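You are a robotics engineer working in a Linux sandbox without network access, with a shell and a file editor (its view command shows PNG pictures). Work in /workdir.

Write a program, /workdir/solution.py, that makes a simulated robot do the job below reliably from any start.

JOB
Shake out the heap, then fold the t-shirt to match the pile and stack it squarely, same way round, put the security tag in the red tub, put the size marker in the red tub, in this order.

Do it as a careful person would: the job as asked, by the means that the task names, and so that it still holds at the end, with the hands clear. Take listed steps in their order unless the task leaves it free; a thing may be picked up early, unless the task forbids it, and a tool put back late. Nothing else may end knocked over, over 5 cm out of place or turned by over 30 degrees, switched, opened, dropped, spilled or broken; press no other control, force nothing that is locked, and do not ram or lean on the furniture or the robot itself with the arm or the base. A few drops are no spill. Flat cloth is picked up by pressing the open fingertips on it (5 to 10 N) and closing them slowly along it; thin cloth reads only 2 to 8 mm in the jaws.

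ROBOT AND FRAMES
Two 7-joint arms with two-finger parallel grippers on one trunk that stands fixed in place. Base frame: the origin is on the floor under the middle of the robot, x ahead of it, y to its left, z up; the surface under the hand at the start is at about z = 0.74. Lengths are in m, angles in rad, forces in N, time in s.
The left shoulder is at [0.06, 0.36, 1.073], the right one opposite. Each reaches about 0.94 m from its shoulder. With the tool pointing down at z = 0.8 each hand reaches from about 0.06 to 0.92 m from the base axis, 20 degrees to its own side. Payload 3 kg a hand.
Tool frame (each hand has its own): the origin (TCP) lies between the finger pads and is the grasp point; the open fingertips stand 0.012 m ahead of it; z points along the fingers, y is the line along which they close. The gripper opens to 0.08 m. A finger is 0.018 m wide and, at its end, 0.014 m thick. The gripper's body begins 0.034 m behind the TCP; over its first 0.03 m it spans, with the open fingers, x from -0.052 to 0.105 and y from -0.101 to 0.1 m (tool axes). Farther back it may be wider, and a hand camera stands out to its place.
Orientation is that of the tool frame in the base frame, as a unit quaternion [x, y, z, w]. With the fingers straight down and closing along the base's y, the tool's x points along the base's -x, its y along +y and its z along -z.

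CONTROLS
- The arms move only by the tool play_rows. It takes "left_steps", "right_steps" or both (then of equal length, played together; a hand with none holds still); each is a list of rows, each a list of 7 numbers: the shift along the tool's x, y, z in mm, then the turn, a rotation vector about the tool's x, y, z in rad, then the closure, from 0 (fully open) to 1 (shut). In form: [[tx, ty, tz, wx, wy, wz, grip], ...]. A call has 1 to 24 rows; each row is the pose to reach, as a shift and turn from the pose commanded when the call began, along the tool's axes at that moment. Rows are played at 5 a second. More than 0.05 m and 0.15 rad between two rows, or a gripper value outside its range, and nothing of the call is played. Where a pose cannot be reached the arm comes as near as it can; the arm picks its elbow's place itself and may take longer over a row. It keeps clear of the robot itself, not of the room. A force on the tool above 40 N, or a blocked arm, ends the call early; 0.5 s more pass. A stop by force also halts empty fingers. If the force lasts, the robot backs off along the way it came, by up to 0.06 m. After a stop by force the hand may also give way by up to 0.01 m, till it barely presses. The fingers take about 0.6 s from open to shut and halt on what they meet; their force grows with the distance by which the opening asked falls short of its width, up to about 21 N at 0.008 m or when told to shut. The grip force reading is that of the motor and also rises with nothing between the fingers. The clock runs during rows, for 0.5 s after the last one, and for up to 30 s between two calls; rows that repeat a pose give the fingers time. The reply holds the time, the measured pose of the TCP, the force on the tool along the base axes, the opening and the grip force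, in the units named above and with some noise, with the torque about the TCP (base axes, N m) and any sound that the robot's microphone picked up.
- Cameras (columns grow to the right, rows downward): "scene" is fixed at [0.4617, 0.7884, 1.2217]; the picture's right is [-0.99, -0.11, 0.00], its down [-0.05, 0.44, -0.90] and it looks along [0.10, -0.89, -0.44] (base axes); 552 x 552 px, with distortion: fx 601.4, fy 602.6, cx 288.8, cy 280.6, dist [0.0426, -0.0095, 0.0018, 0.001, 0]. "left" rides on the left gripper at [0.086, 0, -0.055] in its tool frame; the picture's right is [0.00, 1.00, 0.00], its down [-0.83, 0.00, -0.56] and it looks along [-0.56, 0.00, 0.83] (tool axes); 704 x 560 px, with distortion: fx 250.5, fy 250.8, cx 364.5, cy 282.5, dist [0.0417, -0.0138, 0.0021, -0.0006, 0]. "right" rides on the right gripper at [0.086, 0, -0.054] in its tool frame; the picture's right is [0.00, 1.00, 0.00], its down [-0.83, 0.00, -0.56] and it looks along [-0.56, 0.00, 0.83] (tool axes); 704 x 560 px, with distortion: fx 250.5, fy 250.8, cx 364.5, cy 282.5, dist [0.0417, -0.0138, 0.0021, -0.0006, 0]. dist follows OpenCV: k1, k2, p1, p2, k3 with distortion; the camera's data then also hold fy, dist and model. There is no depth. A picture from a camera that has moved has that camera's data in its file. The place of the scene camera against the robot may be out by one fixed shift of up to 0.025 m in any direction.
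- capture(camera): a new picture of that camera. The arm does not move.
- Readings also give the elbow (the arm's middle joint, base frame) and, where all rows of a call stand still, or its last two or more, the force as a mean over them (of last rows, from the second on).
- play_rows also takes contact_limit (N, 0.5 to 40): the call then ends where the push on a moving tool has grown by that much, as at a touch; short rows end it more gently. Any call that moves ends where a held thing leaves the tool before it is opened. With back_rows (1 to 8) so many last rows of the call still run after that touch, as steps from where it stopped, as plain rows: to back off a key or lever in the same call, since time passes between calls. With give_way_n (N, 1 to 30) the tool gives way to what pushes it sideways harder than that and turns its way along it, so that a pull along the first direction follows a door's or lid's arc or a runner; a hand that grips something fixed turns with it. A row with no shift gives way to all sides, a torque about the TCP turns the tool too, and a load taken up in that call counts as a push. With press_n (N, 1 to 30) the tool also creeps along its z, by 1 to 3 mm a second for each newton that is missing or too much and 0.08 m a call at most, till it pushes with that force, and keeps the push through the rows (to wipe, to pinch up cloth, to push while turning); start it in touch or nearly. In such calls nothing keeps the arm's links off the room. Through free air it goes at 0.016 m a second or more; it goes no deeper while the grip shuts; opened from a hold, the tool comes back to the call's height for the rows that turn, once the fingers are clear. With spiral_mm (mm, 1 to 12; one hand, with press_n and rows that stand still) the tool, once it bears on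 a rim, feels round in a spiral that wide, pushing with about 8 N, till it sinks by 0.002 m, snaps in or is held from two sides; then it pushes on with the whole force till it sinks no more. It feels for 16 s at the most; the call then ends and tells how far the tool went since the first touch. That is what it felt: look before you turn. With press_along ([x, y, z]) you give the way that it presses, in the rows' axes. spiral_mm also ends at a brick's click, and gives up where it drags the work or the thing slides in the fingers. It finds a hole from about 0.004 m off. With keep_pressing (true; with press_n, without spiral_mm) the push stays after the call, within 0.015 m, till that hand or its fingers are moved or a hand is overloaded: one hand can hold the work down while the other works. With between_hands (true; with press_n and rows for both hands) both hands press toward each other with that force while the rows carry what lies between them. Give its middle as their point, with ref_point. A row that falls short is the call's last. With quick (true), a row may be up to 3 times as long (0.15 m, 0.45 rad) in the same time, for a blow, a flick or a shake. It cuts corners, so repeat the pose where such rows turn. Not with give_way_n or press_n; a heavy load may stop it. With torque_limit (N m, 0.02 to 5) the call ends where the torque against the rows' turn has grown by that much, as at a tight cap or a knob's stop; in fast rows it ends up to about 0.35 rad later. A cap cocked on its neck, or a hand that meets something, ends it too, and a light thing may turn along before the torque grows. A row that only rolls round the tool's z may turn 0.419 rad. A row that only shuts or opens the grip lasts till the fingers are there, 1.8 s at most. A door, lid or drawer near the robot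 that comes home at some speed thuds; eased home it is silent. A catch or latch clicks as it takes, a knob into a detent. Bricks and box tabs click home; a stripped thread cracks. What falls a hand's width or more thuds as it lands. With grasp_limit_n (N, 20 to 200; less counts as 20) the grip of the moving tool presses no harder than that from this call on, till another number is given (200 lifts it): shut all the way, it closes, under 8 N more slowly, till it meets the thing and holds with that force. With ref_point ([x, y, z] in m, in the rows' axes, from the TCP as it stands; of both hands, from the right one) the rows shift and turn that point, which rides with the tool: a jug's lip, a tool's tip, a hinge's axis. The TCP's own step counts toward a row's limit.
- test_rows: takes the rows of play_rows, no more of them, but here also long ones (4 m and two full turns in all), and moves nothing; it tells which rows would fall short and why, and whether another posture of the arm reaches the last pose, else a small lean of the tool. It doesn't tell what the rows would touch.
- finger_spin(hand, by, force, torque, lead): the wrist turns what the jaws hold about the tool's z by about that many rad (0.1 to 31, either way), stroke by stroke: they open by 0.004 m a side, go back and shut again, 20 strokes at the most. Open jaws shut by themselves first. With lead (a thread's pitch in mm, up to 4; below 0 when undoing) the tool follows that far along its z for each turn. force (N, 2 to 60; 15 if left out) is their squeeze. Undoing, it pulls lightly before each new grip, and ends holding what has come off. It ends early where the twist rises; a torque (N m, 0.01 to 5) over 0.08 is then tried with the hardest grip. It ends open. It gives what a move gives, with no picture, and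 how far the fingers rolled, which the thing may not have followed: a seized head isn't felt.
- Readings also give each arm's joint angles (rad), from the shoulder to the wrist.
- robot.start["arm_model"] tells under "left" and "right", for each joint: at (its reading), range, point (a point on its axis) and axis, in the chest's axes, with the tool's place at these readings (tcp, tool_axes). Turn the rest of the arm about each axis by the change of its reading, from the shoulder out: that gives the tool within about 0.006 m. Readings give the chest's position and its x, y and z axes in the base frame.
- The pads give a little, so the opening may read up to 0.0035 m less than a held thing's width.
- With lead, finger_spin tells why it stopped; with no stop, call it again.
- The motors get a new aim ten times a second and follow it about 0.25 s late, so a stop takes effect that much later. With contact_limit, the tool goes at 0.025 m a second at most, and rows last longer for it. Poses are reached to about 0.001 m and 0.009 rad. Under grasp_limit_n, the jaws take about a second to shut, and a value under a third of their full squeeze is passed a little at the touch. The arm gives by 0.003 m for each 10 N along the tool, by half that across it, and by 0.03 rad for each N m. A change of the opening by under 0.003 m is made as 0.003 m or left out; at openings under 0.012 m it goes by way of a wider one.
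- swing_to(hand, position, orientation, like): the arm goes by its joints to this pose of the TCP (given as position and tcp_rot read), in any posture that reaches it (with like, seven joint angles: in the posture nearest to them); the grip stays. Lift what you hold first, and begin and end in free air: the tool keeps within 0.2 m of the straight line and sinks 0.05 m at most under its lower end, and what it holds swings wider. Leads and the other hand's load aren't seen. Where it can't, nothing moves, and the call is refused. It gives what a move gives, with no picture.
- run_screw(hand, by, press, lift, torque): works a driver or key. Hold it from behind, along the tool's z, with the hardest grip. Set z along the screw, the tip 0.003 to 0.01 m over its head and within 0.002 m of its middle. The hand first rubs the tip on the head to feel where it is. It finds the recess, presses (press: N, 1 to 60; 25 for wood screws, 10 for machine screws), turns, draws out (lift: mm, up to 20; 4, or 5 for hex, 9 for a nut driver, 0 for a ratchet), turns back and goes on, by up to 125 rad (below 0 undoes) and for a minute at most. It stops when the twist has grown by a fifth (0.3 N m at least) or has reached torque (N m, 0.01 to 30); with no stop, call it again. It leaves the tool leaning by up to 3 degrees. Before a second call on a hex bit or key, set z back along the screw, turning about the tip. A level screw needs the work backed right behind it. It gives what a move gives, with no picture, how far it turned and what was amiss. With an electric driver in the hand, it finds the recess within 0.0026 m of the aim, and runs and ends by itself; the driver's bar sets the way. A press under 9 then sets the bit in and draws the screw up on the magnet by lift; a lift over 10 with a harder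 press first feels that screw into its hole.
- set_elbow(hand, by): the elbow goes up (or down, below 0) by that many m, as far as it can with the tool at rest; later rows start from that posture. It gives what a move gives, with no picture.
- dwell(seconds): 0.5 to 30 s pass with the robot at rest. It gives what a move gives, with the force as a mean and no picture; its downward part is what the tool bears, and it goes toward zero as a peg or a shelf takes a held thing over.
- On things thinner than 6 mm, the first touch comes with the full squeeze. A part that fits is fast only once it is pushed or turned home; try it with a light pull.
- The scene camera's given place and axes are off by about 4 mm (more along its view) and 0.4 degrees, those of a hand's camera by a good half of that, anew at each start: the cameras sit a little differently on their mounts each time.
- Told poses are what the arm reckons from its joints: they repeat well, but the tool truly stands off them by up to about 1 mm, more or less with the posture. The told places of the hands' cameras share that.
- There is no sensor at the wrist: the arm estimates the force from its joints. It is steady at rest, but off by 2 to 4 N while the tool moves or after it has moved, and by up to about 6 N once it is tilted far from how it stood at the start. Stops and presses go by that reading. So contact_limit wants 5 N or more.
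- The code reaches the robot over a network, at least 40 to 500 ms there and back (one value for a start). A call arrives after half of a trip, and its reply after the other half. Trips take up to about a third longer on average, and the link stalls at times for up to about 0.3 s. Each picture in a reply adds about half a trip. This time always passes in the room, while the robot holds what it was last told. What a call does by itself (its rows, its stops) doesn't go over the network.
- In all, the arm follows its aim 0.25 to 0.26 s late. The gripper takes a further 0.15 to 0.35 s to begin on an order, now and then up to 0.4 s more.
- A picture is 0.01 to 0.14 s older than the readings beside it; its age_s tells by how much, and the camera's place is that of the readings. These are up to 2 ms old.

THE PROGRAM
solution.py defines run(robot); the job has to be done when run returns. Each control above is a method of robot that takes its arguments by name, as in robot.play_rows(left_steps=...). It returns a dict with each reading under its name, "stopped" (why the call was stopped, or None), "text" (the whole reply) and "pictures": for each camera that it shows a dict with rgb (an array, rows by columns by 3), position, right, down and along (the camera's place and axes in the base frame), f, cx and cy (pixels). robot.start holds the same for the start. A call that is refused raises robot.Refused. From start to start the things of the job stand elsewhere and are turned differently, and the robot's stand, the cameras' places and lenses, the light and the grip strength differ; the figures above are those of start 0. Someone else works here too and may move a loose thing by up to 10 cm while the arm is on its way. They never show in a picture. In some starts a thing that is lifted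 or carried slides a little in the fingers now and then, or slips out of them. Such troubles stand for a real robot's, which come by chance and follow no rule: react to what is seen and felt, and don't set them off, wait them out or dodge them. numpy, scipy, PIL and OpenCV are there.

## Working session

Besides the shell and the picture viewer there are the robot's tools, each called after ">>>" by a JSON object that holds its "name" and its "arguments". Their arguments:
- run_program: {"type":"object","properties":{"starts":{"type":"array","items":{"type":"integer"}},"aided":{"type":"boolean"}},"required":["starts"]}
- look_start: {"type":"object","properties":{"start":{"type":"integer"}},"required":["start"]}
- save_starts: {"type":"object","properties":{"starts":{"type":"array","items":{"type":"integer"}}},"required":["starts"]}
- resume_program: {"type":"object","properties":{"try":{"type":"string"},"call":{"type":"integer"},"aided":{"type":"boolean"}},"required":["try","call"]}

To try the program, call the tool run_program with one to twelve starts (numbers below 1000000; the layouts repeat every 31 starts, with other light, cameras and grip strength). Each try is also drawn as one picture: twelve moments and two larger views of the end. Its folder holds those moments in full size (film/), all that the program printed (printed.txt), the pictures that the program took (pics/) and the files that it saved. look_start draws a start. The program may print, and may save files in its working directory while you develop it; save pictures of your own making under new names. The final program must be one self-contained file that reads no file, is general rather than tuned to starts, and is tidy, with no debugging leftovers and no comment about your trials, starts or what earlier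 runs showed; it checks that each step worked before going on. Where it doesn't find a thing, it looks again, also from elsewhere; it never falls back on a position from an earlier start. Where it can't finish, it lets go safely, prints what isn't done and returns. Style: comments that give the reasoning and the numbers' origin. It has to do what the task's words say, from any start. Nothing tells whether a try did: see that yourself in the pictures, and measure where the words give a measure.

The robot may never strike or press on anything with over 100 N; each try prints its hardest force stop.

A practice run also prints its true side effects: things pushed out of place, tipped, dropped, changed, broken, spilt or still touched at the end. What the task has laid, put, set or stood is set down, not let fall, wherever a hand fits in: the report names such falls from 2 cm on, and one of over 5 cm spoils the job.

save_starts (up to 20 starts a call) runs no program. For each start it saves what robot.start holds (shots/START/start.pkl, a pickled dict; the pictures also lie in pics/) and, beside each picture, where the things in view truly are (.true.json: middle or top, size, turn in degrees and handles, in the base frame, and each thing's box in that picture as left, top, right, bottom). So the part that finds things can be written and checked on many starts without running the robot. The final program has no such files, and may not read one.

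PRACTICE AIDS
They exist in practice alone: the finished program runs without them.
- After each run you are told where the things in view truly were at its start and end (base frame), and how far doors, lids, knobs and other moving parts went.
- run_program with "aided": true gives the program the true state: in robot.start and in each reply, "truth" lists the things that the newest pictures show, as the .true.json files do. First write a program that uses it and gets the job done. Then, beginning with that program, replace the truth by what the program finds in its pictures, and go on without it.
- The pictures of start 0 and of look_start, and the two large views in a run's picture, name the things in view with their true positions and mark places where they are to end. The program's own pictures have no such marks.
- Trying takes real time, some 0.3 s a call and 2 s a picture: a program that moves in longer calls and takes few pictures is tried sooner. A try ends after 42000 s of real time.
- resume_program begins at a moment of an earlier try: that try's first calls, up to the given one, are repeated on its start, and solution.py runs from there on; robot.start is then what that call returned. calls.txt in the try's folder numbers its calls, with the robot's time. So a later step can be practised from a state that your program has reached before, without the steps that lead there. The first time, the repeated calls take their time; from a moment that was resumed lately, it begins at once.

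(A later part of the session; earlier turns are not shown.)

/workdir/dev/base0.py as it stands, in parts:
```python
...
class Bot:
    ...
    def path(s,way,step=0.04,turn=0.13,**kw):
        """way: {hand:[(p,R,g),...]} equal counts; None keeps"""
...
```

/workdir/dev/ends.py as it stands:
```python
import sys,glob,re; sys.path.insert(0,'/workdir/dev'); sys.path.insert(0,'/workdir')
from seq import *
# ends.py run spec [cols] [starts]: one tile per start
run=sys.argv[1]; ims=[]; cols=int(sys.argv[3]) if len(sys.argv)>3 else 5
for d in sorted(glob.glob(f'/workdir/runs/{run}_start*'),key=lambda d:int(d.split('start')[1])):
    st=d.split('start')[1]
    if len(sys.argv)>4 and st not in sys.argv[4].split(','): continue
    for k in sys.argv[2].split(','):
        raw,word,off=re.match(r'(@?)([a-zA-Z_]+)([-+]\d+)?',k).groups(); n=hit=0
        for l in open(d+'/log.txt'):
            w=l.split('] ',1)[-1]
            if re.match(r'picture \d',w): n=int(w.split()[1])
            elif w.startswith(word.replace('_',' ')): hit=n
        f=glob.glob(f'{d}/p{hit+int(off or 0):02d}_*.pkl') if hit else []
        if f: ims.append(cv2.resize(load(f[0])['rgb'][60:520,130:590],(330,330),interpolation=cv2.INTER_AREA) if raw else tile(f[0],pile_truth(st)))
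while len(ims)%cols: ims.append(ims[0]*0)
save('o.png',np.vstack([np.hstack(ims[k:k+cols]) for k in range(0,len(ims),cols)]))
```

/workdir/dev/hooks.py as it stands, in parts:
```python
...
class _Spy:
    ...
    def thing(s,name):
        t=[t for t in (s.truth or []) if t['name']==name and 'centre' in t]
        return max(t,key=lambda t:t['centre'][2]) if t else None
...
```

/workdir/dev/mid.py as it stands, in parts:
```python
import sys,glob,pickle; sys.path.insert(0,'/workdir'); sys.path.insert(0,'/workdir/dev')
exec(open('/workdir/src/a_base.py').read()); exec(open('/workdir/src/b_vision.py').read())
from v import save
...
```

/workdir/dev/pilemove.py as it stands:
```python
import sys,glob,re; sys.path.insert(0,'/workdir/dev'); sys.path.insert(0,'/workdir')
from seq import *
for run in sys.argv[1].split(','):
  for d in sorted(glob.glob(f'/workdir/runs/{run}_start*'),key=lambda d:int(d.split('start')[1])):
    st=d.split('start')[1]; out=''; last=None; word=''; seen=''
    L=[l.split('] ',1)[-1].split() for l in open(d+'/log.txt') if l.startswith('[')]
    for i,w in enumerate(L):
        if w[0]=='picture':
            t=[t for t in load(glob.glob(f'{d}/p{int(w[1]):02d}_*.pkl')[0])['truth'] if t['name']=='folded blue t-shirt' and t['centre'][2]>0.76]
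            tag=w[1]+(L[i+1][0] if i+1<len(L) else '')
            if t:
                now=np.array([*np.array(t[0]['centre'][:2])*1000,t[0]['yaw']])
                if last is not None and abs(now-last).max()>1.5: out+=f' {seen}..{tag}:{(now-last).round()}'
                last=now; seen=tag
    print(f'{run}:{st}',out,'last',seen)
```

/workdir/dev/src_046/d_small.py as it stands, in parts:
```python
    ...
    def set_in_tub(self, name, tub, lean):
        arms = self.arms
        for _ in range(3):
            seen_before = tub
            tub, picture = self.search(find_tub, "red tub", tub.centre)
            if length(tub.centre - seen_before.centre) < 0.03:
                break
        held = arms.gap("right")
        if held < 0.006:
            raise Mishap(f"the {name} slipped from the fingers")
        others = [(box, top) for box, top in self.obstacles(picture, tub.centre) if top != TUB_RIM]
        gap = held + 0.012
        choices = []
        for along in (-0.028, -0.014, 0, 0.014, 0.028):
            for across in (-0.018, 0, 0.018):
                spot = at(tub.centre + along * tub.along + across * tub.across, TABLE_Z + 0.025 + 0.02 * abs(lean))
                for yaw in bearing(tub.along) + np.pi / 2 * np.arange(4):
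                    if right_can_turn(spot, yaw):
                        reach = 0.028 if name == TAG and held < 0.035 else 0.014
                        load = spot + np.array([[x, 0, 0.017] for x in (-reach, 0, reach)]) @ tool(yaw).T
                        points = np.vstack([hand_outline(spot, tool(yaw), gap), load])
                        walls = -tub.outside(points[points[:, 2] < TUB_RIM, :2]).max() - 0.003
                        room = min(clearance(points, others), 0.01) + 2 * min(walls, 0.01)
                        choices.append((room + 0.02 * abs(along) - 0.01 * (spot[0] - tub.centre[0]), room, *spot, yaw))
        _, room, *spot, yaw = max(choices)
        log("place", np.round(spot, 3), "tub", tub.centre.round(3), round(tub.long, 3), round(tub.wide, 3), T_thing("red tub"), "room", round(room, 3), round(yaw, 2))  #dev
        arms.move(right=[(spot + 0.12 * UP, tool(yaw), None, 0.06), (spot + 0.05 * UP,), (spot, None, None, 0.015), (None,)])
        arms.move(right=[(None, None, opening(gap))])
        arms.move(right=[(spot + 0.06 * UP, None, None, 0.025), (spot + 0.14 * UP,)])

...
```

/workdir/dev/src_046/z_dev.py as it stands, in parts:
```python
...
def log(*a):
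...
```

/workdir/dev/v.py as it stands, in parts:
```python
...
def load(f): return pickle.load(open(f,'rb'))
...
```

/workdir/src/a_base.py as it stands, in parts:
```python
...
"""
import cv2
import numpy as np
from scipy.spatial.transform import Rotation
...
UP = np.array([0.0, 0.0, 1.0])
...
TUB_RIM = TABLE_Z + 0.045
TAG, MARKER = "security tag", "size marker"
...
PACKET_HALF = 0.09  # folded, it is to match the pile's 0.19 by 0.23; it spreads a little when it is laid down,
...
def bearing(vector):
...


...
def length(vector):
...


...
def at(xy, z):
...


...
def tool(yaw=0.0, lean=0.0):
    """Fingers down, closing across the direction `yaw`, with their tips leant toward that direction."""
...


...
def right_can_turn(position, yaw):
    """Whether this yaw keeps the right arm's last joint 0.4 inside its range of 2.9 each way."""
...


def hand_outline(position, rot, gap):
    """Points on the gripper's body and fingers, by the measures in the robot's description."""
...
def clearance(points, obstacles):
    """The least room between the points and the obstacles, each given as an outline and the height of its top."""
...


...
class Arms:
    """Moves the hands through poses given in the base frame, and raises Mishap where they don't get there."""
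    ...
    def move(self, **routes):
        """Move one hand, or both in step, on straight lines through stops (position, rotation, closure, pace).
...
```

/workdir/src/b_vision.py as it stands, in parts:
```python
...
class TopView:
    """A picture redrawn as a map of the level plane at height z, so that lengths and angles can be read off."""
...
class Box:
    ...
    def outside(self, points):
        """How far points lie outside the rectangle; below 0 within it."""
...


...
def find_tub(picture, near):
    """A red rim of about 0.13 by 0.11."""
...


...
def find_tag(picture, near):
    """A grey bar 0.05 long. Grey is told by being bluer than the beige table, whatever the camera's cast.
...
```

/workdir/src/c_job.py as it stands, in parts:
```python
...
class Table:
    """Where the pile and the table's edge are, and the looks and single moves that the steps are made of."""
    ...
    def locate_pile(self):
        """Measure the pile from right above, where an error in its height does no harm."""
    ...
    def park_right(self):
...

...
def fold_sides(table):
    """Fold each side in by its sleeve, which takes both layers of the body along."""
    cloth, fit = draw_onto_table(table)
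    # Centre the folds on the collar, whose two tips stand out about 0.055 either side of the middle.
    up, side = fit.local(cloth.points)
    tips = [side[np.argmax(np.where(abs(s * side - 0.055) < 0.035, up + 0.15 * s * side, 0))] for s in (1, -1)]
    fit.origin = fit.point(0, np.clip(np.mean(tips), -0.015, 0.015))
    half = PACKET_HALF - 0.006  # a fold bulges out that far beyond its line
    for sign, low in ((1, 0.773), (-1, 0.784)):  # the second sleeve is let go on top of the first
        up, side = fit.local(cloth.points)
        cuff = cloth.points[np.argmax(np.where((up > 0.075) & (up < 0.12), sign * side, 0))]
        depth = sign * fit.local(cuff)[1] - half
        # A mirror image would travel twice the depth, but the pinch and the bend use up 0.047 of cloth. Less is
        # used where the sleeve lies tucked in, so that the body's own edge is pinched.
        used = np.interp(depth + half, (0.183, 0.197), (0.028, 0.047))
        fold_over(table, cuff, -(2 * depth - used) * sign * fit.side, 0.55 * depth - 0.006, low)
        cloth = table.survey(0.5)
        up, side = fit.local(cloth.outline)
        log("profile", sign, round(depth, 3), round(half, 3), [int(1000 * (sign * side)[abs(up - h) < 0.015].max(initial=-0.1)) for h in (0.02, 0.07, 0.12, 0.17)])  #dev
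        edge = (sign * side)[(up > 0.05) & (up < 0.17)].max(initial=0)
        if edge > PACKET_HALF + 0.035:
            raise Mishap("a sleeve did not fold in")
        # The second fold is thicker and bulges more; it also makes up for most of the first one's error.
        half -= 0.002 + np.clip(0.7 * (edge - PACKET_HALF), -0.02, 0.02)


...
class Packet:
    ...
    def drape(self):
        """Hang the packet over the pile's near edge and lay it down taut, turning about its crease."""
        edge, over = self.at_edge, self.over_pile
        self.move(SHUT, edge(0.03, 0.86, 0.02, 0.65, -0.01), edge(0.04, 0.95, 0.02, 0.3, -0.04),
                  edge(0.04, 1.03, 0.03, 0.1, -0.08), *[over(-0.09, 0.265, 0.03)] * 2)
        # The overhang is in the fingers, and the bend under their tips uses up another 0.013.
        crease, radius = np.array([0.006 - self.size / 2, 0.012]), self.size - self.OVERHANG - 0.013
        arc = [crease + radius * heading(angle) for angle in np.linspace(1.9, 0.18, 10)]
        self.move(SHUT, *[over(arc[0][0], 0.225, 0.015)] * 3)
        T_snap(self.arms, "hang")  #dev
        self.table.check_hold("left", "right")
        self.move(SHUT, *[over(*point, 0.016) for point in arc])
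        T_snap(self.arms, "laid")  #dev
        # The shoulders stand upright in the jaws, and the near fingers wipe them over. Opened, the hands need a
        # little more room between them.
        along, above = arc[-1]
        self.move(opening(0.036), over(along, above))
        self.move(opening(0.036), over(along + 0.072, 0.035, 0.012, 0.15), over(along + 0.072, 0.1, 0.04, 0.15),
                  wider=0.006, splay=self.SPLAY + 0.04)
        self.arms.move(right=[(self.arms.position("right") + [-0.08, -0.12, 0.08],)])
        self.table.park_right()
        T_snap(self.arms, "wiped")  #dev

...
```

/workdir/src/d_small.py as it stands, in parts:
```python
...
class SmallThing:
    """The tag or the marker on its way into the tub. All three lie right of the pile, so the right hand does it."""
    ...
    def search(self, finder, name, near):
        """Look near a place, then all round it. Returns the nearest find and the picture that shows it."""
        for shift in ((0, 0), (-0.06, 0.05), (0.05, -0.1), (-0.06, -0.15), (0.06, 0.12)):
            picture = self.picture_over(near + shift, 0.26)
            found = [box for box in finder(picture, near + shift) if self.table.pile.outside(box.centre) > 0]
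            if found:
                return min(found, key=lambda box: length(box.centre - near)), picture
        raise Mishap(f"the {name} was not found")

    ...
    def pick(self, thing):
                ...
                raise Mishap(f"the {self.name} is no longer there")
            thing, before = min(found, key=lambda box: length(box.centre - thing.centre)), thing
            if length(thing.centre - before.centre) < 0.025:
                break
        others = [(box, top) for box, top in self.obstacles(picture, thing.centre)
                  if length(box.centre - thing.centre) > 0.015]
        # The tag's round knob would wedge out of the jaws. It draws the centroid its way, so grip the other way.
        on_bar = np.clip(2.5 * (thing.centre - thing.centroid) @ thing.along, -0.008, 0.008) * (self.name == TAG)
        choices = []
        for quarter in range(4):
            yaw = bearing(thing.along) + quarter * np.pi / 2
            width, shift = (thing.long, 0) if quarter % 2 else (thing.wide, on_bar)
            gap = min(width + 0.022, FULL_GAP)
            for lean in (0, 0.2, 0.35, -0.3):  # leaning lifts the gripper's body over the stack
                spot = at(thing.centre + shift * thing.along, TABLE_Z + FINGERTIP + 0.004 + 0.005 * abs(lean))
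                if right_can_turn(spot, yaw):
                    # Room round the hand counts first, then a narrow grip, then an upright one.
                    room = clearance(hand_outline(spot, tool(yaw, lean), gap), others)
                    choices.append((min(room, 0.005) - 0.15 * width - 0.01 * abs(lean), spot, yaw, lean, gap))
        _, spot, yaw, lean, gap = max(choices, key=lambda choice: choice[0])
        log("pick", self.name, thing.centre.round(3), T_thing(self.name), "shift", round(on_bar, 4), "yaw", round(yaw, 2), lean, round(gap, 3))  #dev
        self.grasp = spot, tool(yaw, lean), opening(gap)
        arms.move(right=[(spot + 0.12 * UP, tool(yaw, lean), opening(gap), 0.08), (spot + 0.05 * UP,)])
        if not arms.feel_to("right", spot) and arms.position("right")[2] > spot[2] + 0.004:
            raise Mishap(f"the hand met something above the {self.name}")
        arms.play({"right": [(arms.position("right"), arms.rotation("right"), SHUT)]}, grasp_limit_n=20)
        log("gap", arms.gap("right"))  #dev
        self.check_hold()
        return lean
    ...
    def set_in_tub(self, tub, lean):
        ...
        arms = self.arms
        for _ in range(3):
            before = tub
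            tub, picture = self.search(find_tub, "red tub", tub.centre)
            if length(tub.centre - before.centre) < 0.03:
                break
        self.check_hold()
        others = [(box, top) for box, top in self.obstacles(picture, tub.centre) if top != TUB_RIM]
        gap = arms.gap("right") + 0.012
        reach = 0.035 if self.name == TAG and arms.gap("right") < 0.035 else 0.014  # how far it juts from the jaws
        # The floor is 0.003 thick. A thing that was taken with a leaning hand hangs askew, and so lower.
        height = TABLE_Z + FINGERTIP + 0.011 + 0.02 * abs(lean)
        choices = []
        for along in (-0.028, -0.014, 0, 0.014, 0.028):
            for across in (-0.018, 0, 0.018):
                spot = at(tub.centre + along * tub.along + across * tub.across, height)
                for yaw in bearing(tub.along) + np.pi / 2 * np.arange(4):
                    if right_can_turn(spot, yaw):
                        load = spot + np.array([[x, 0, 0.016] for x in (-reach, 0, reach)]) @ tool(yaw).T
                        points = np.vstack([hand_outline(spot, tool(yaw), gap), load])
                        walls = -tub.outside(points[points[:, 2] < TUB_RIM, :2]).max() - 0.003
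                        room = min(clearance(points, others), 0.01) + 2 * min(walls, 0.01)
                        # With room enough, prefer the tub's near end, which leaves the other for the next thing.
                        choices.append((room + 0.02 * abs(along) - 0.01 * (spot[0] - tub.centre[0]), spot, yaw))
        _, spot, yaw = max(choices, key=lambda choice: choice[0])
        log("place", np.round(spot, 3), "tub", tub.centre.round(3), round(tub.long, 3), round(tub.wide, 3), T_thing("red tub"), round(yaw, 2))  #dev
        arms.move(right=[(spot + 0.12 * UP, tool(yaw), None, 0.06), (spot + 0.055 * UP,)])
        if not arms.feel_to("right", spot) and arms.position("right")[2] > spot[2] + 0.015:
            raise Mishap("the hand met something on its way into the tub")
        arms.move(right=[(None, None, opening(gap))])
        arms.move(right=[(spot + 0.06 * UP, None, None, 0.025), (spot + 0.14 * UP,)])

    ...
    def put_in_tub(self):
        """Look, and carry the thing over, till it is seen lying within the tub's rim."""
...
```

```bash
cd /workdir; mkdir -p dev/src_048 && cp src/*.py dev/src_048/; python3 dev/ends.py 048 stack-1 4; python3 dev/sizes.py 048; python3 dev/pilemove.py 048 | grep '\.\.'; grep -h "stack \|STOP\|MISHAP" runs/048_*/log.txt | cut -c1-130 | grep -v "changed by as"; grep -c "changed by as" runs/048_*/log.txt | tr '\n' ' '
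```

```text
048:180 half 0.236 seen 0.223,0.169 table [222. 142.] neck-fold 220 hem-fold 187,199 | end [208. 164.] x -113..95 y -85..79 neck [104.   9.] hem 78,70 top 37
048:181 half 0.231 seen 0.218,0.182 table [205. 171.] neck-fold 215 hem-fold 165,188 | end [202. 193.] x -103..99 y -92..101 neck [110.   2.] hem 67,78 top 29
048:183 half 0.235 seen 0.22,0.17 table [217. 146.] neck-fold 219 hem-fold 196,200 | end [211. 148.] x -109..102 y -78..69 neck [108.   4.] hem 77,85 top 37
048:185 half 0.229 seen 0.221,0.176 table [210. 147.] neck-fold 213 hem-fold 182,176 | end [202. 177.] x -93..109 y -86..91 neck [114. -12.] hem 113,74 top 34
048:187 half 0.229 seen 0.214,0.179 table [217. 156.] neck-fold 214 hem-fold 165,174 | end [206. 187.] x -91..113 y -89..98 neck [113.  15.] hem 73,60 top 38
048:189 half 0.234 seen 0.218,0.183 table [217. 152.] neck-fold 218 hem-fold 176,171 | end [202. 183.] x -111..91 y -88..95 neck [103.  15.] hem 62,54 top 31
048:190 half 0.224 seen 0.21,0.178 table [206. 165.] neck-fold 216 hem-fold 202,170 | end [201. 171.] x -97..103 y -73..97 neck [109.   5.] hem 102,67 top 36
048:191 half 0.235 seen 0.22,0.166 table [211. 145.] neck-fold 210 hem-fold 187,179 | end [209. 156.] x -122..86 y -83..73 neck [84.  9.] hem 58,50 top 41
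048:192 half 0.231 seen 0.214,0.173 table [207. 158.] neck-fold 216 hem-fold 196,196 | end [203. 167.] x -118..85 y -84..83 neck [80. 19.] hem 82,73 top 39
048:195 half 0.238 seen 0.224,0.17 table [213. 153.] neck-fold 219 hem-fold 180,178 | end [206. 167.] x -107..98 y -80..87 neck [100.  -1.] hem 77,74 top 36
048:197 half 0.224 seen 0.212,0.172 table [206. 162.] neck-fold 213 hem-fold 177,170 | end [206. 167.] x -96..110 y -80..87 neck [105.   6.] hem 72,72 top 34
048:199 half 0.232 seen 0.218,0.168 table [207. 152.] neck-fold 209 hem-fold 184,186 | end [203. 159.] x -106..98 y -81..78 neck [105.   3.] hem 72,68 top 37
[ 287.6s c122 r2981] stack 0.016 0.242 0.185 0.93 seam 0.092 [0.002 0.002]
[ 259.0s c110 r2630] stack 0.022 0.23 0.208 0.94 seam 0.089 [ 0.005 -0.003]
[ 242.8s c107 r2646] stack 0.018 0.238 0.188 0.89 seam 0.094 [ 0.009 -0.001]
[ 235.2s c107 r2351] stack 0.024 0.234 0.194 0.94 seam 0.118 [ 0.014 -0.007]
[ 256.4s c118 r2764] stack 0.027 0.232 0.219 0.87 seam 0.077 [0.023 0.016]
[ 377.4s c167 r3943] stack 0.015 0.238 0.198 0.92 seam 0.099 [-0.002  0.013]
[ 426.7s c201 r3990] MISHAP the hand met something on its way into the tub
[ 246.0s c115 r2634] stack 0.023 0.226 0.195 0.91 seam 0.079 [0.014 0.011]
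[ 267.8s c118 r2744] stack 0.023 0.235 0.186 0.92 seam 0.094 [-0.004  0.006]
[ 233.8s c111 r2563] stack 0.022 0.233 0.182 0.94 seam 0.095 [-0.01   0.011]
[ 260.2s c113 r2662] stack 0.013 0.238 0.179 0.93 seam 0.076 [0.008 0.009]
[ 258.0s c109 r2784] stack 0.018 0.229 0.197 0.9 seam 0.096 [0.019 0.013]
[ 264.0s c123 r2749] stack 0.014 0.231 0.18 0.92 seam 0.101 [0.014 0.004]
runs/048_start180/log.txt:0 runs/048_start181/log.txt:0 runs/048_start183/log.txt:0 runs/048_start185/log.txt:0 runs/048_start187/log.txt:0 runs/048_start189/log.txt:2 runs/048_start190/log.txt:0 runs/048_start191/log.txt:0 runs/048_start192/log.txt:0 runs/048_start195/log.txt:0 runs/048_start197/log.txt:0 runs/048_start199/log.txt:0 
```

View /workdir/dev/o.png

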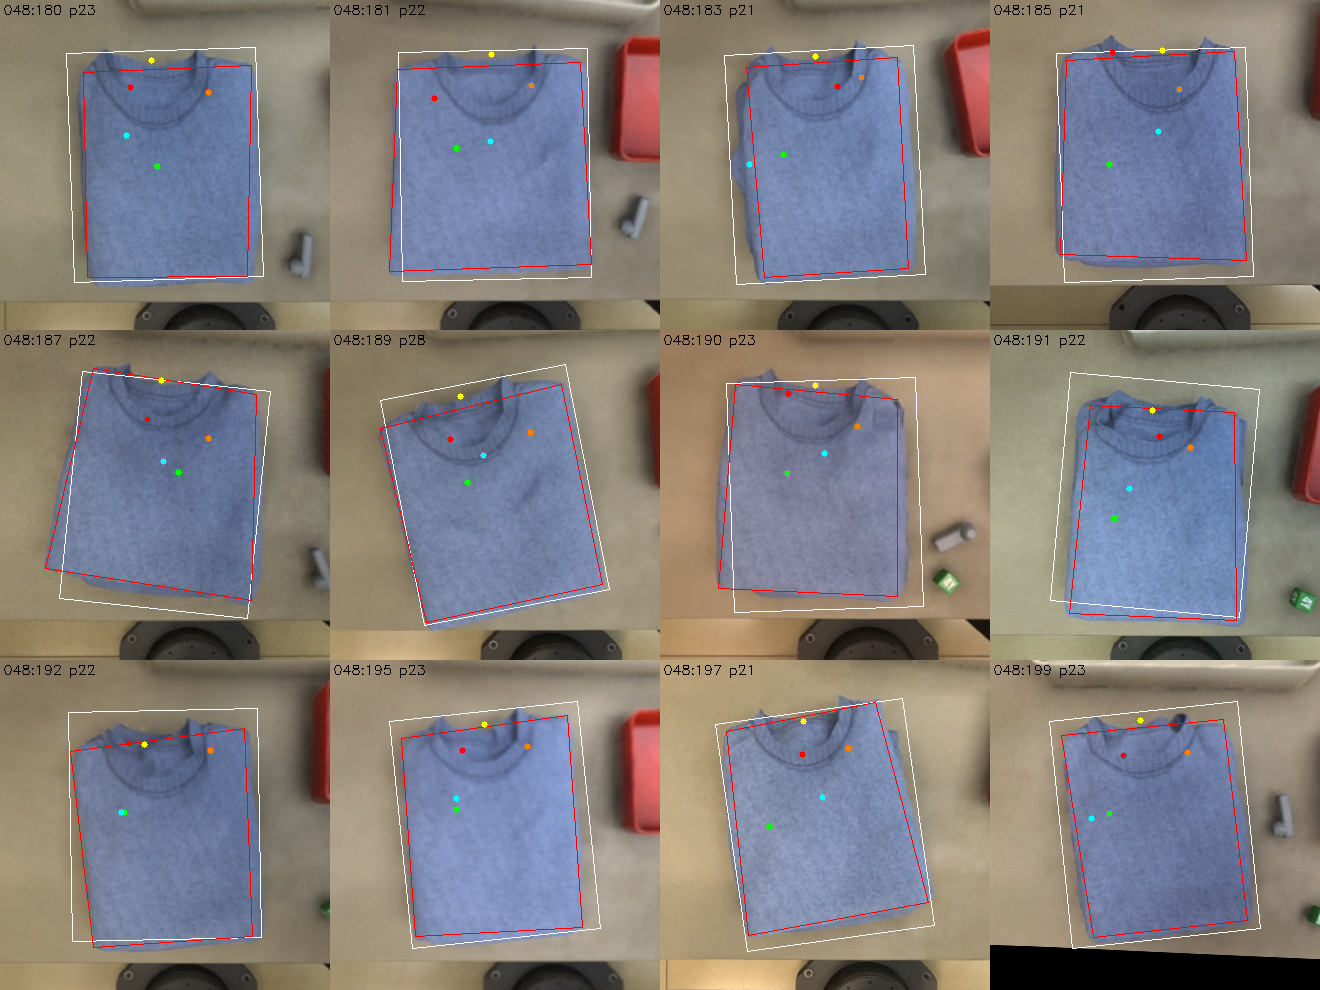

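```bash
cd /workdir && for d in runs/048_* runs/046_*; do grep -h "profile\|packet 0" $d/log.txt | sed 's/^\[[^]]*\] //' | awk -v d=${d#runs/} '/profile 1/{printf "\n%s ",d; f=1} /profile/{$1="";printf "%s",$0} /packet/{if(f){printf " w %s",$7; f=0}}'; done; echo; tail -22 runs/048_start189/log.txt | head -8 | cut -c1-150; grep "pick\|place\|STOP" runs/048_start189/log.txt | cut -c1-150; tail -5 runs/048_start189/moves.txt | cut -c1-200
```

```text
048_start180  1 0.153 0.084 [89, 92, 93, 90] -1 0.106 0.08 [74, 77, 78, 76] w 0.169
048_start181  1 0.155 0.084 [89, 90, 90, 90] -1 0.102 0.081 [88, 91, 90, 91] w 0.182
048_start183  1 0.155 0.084 [94, 96, 97, 96] -1 0.108 0.077 [69, 76, 77, 78] w 0.17
048_start185  1 0.159 0.084 [78, 82, 82, 78] -1 0.153 0.087 [95, 98, 99, 96] w 0.176
048_start187  1 0.152 0.084 [93, 94, 94, 92] -1 0.107 0.079 [79, 80, 78, 75] w 0.179
048_start189  1 0.152 0.084 [92, 91, 89, 90] -1 0.105 0.081 [80, 85, 84, 83] w 0.183
048_start190  1 0.156 0.084 [94, 94, 94, 92] -1 0.107 0.079 [85, 87, 87, 85] w 0.178
048_start191  1 0.159 0.084 [95, 97, 97, 95] -1 0.109 0.077 [67, 72, 76, 77] w 0.166
048_start192  1 0.154 0.084 [87, 90, 91, 89] -1 0.105 0.081 [77, 80, 82, 84] w 0.173
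048_start195  1 0.157 0.084 [89, 91, 91, 87] -1 0.102 0.081 [72, 72, 72, 70] w 0.17
048_start197  1 0.159 0.084 [89, 90, 89, 87] -1 0.103 0.082 [88, 89, 89, 88] w 0.172
048_start199  1 0.157 0.084 [92, 92, 94, 89] -1 0.106 0.079 [72, 80, 79, 80] w 0.168
046_start147  1 0.144 0.084 [85, 86, 87, 87] -1 0.092 0.087 [81, 86, 87, 86] w 0.181
046_start147  1 0.145 0.084 [91, 94, 94, 93] -1 0.095 0.083 [77, 81, 81, 80] w 0.185
046_start149  1 0.157 0.084 [92, 94, 95, 95] -1 0.1 0.082 [91, 92, 91, 88] w 0.179
046_start150  1 0.16 0.084 [87, 91, 90, 88] -1 0.096 0.085 [80, 85, 86, 86] w 0.169
046_start150  1 0.104 0.084 [82, 81, 82, 83] -1 0.1 0.091 [106, 110, 111, 114] w 0.192
046_start151  1 0.154 0.084 [98, 98, 96, 94] -1 0.092 0.08 [91, 93, 93, 94] w 0.195
046_start152  1 0.156 0.084 [87, 86, 87, 86] -1 0.1 0.088 [105, 108, 109, 110] w 0.191
046_start154  1 0.153 0.084 [94, 97, 99, 97] -1 0.106 0.08 [75, 81, 80, 79] w 0.172
046_start156  1 0.145 0.084 [92, 93, 94, 91] -1 0.117 0.083 [110, 111, 113, 114] w 0.199
046_start156  1 0.111 0.084 [96, 94, 92, 92] -1 0.108 0.083 [99, 100, 100, 99] w 0.195
046_start157  1 0.156 0.084 [88, 89, 90, 88] -1 0.101 0.085 [92, 94, 95, 95] w 0.178
046_start158  1 0.157 0.084 [91, 93, 93, 93] -1 0.101 0.084 [90, 92, 90, 91] w 0.18
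046_start159  1 0.155 0.084 [97, 99, 99, 97] -1 0.101 0.08 [78, 80, 80, 80] w 0.17
046_start159  1 0.156 0.084 [102, 102, 102, 100] -1 0.102 0.078 [79, 83, 85, 85] w 0.176
046_start168  1 0.153 0.084 [89, 92, 93, 91] -1 0.104 0.084 [90, 93, 94, 93] w 0.185
046_start174  1 0.15 0.084 [95, 95, 94, 91] -1 0.161 0.082 [88, 91, 91, 89] w 0.186
  File "solution.py", line 1483, in run
    steps[name]()
    ~~~~~~~~~~~^^
  File "solution.py", line 1462, in put_in_tub
    self.put_back()
    ~~~~~~~~~~~~~^^
  File "solution.py", line 1452, in put_back
    arms.feel_to("right", spot + 0.002 * UP)
[  98.6s c42 r1632] STOP stopped in row 19 (left hand): the force on the tool changed by as much as was asked; the commanded pose now l
[ 385.6s c175 r3951] pick security tag [ 0.534 -0.049] ([0.533, -0.047, 0.749], 75.0) shift -0.0064 yaw 1.31 0 0.043
[ 394.7s c180 r3959] place [ 0.637 -0.06   0.763] tub [ 0.651 -0.059] 0.129 0.11 ([0.65, -0.057, 0.762], -85.0) 0.08
[ 411.4s c194 r3976] pick size marker [ 0.55  -0.121] ([0.549, -0.12, 0.75], -116.0) shift -0.0 yaw -0.46 0 0.043
[ 421.5s c199 r3984] place [ 0.664 -0.04   0.763] tub [ 0.651 -0.059] 0.129 0.11 ([0.651, -0.057, 0.762], -85.0) 1.66
[ 426.7s c201 r3990] STOP stopped in row 8 (right hand): the force on the tool changed by as much as was asked; the commanded pose now l
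198 421.5 {'quick': True} | r n11 [0.6976, -0.0089, 1.0002] gap 0.0196 F [-1.0, 1.6, -1.3] q [0.417, 0.719, 0.152, 1.18, -0.157, 1.347, -0.216]
200 424.0 {'quick': True} | r n8 [0.6642, -0.0387, 0.818] gap 0.0196 F [-0.8, 1.2, -1.4] q [0.248, 0.766, 0.276, 1.646, -0.281, 0.768, -1.011]
201 426.7 {'contact_limit': 10} | r n8 [0.6641, -0.0397, 0.7794] gap 0.0196 F [0.4, 0.0, -1.7] q [0.26, 0.84, 0.258, 1.625, -0.3, 0.716, -1.0]
      ["stopped in row 8 (right hand): the force on the tool changed by as much as was asked; the commanded pose now lies on the row's line, as far along as the tool got"]
202 431.9 {} | r n22 [0.55, -0.1222, 0.8059] gap 0.0196 F [-0.6, 0.1, -0.6] q [0.452, 0.454, 0.0, 2.227, 0.005, 0.461, 0.913]
```

```bash
cd /workdir && cat > dev/tubs.py <<'E'
import sys,pickle,glob,numpy as np,cv2
sys.path.insert(0,'/workdir'); import solution as S
ims=[]
for d in sorted(glob.glob(f'/workdir/runs/{sys.argv[1]}_*')):
    L=[l.split('] ',1)[-1].split() for l in open(d+'/log.txt') if l.startswith('[')]
    ks=[]
    for w in L:
        if w[0]=='picture': n=int(w[1])
        if w[0]=='place': ks.append(n)
    p=pickle.load(open(glob.glob(f'{d}/p{ks[-1]:02d}_*')[0],'rb'))
    tub=S.find_tub(p,np.array(p['position'][:2])+[0.02,0.02])[0]
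    print(d[-8:],[(b.centre.round(3),round(b.long,3),round(b.wide,3)) for b in S.find_tag(p,tub.centre)], n-ks[0])
    ims.append(S.TopView(p,tub.centre,(0.1,0.1),0.755,0.001).rgb[::-1,::-1].astype(np.uint8))
cv2.imwrite('/workdir/dev/o.png',np.vstack([np.hstack(ims[:6]),np.hstack(ims[6:])])[...,::-1])
E
python3 dev/tubs.py 048
```

```text
start180 [(array([0.828, 0.06 ]), 0.047, 0.024), (array([ 0.636, -0.131]), 0.046, 0.021)] 8
start181 [(array([ 0.653, -0.177]), 0.049, 0.021)] 8
start183 [(array([ 0.646, -0.147]), 0.047, 0.021)] 8
start185 [(array([ 0.664, -0.152]), 0.048, 0.021)] 8
start187 [(array([ 0.652, -0.179]), 0.046, 0.02), (array([0.823, 0.043]), 0.045, 0.023)] 8
start189 [(array([0.85 , 0.153]), 0.049, 0.024), (array([ 0.646, -0.064]), 0.048, 0.02)] 6
start190 [(array([ 0.572, -0.125]), 0.048, 0.017)] 8
start191 [(array([ 0.629, -0.137]), 0.05, 0.021)] 8
start192 [(array([ 0.657, -0.158]), 0.048, 0.022)] 8
start195 [(array([0.858, 0.226]), 0.049, 0.025), (array([ 0.628, -0.002]), 0.047, 0.02)] 8
start197 [(array([0.832, 0.081]), 0.049, 0.024), (array([ 0.642, -0.134]), 0.05, 0.022)] 8
start199 [(array([ 0.801, -0.119]), 0.048, 0.025), (array([ 0.625, -0.317]), 0.048, 0.02), (array([ 0.819, -0.132]), 0.045, 0.023)] 8
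```

View /workdir/dev/o.png

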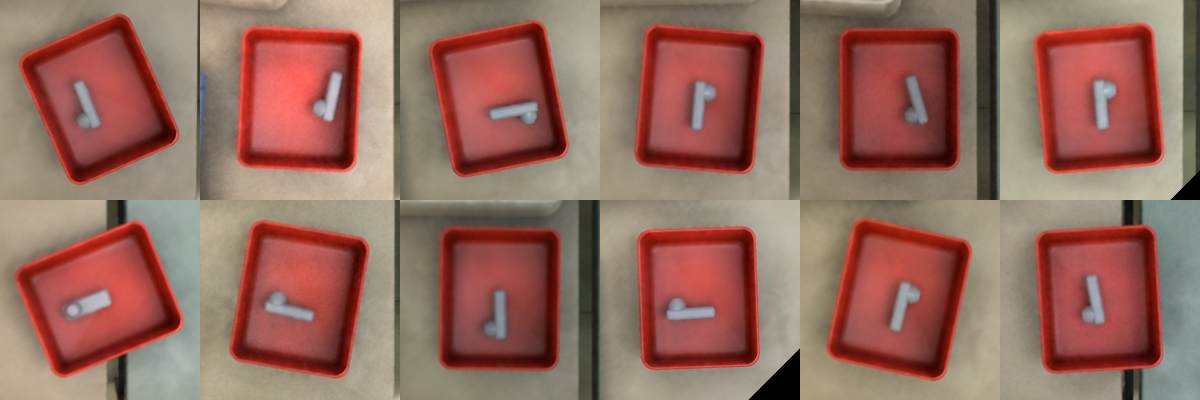

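```bash
cd /workdir && python3 - <<'E'
p='/workdir/src/d_small.py'; s=open(p).read()
a=s.index('        choices = []\n        for along in (-0.028'); b=s.index('        _, spot, yaw = max(choices')
s=s[:a]+'''        choices = []
        for along, across, quarter in product(np.linspace(-0.04, 0.04, 13), np.linspace(-0.024, 0.024, 7), range(4)):
            spot = at(tub.centre + along * tub.along + across * tub.across, height)
            yaw = bearing(tub.along) + quarter * np.pi / 2
            if right_can_turn(spot, yaw):
                load = spot + np.array([(x, y, 0) for x in (-reach, 0, reach) for y in (-held / 2, held / 2)]) @ tool(yaw).T
                points = np.vstack([hand_outline(spot, tool(yaw), gap), load - 0.016 * UP])
                walls = -tub.outside(points[points[:, 2] < TUB_RIM, :2]).max() - 0.003
                room = min(clearance(points, others), 0.012) + 2 * min(walls, 0.008)
                # With room enough, leave as much of the tub's far end as can be for the next thing.
                choices.append((room - 0.05 * ((load[:, :2] - tub.centre) @ tub.along).max() - 0.01 * abs(across),
                                spot, yaw))
'''+s[b:]
s=s.replace('''        gap = arms.gap("right") + 0.012
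        reach = 0.035 if self.name == TAG and arms.gap("right") < 0.035 else 0.014  # how far it juts from the jaws
''','''        held = arms.gap("right")
        gap = held + 0.012
        reach = 0.035 if self.name == TAG and held < 0.035 else 0.014  # how far the thing juts from the jaws
        outline = np.array(list(product((-reach, 0, reach), (-held / 2, held / 2), [0.016])))
''').replace('''load = spot + np.array([(x, y, 0) for x in (-reach, 0, reach) for y in (-held / 2, held / 2)]) @ tool(yaw).T''','load = spot + outline @ tool(yaw).T').replace('load - 0.016 * UP])','load])')
s=s.replace('''                choices.append((room - 0.05 * ((load[:, :2] - tub.centre) @ tub.along).max() - 0.01 * abs(across),
                                spot, yaw))
''','''                taken = ((load[:, :2] - tub.centre) @ tub.along).max()
                choices.append((room - 0.05 * taken - 0.01 * abs(across), spot, yaw))
''')
s=s.replace('''            found = [box for box in finder(picture, near + shift) if self.table.pile.outside(box.centre) > 0]
''','''            # Farther out than 0.2 the hand's own fingers are in the picture.
            found = [box for box in finder(picture, near + shift)
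                     if length(box.centre - near - shift) < 0.2 and self.table.pile.outside(box.centre) > 0]
''')
open(p,'w').write(s)
p='/workdir/src/a_base.py'; s=open(p).read()
s=s.replace('import cv2\n','from itertools import product\n\nimport cv2\n',1)
open(p,'w').write(s)
p='/workdir/src/c_job.py'; s=open(p).read()
s=s.replace('half = PACKET_HALF - 0.006  # a fold bulges out that far beyond its line','half = PACKET_HALF - 0.004  # a fold bulges out that far beyond its line')
s=s.replace('''        # The second fold is thicker and bulges more; it also makes up for most of the first one's error.
        half -= 0.002 + np.clip(0.7 * (edge - PACKET_HALF), -0.02, 0.02)
''','''        half -= np.clip(0.7 * (edge - PACKET_HALF), -0.02, 0.02)  # the second fold makes up for the first one's error
''')
s=s.replace('np.array([0.006 - self.size / 2, 0.012])','np.array([0.004 - self.size / 2, 0.012])')
open(p,'w').write(s)
E
cat > final.sh <<'E'
#!/bin/bash
# final build: one self-contained file without the #dev lines
cd /workdir; cat src/a_base.py src/b_vision.py src/c_job.py src/d_small.py | grep -v '#dev$' > solution.py
python3 -c "import solution"; awk 'length>120{print FILENAME": "FNR" too long"}' solution.py; grep -n "DRY\|ANYFACE\|SMALL\b\|T_[a-z]\|[^.]log(" solution.py; wc -l solution.py
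python3 - <<'P'
import ast,builtins
t=ast.parse(open('/workdir/solution.py').read())
store={n.id for n in ast.walk(t) if isinstance(n,ast.Name) and not isinstance(n.ctx,ast.Load)}|{n.name for n in ast.walk(t) if isinstance(n,(ast.FunctionDef,ast.ClassDef,ast.ExceptHandler))}|{n.arg for n in ast.walk(t) if isinstance(n,ast.arg)}|{(a.asname or a.name) for n in ast.walk(t) if isinstance(n,(ast.Import,ast.ImportFrom)) for a in n.names}
load={n.id for n in ast.walk(t) if isinstance(n,ast.Name) and isinstance(n.ctx,ast.Load)}
attr={n.attr for n in ast.walk(t) if isinstance(n,ast.Attribute) and isinstance(n.ctx,ast.Load)}
print('undefined',load-store-set(dir(builtins))); print('unused',{s for s in store-load-attr if s}-{'_','run','__init__'})
P
E
chmod +x final.sh; ./final.sh
cat > src/dry2.py <<'EOF'
def run(robot):
    t=Table(Arms(robot)); t.park_right(); t.locate_pile(); t.arms.move(left=[([0.6, 0.6, 1.15], None, None, 0.1)])
    SmallThing(t,TAG,find_tag).put_in_tub(); SmallThing(t,MARKER,find_marker).put_in_tub(); log('place')
EOF
./mk.sh src/dry2.py
```

```text
1457 solution.py
undefined set()
unused set()
```

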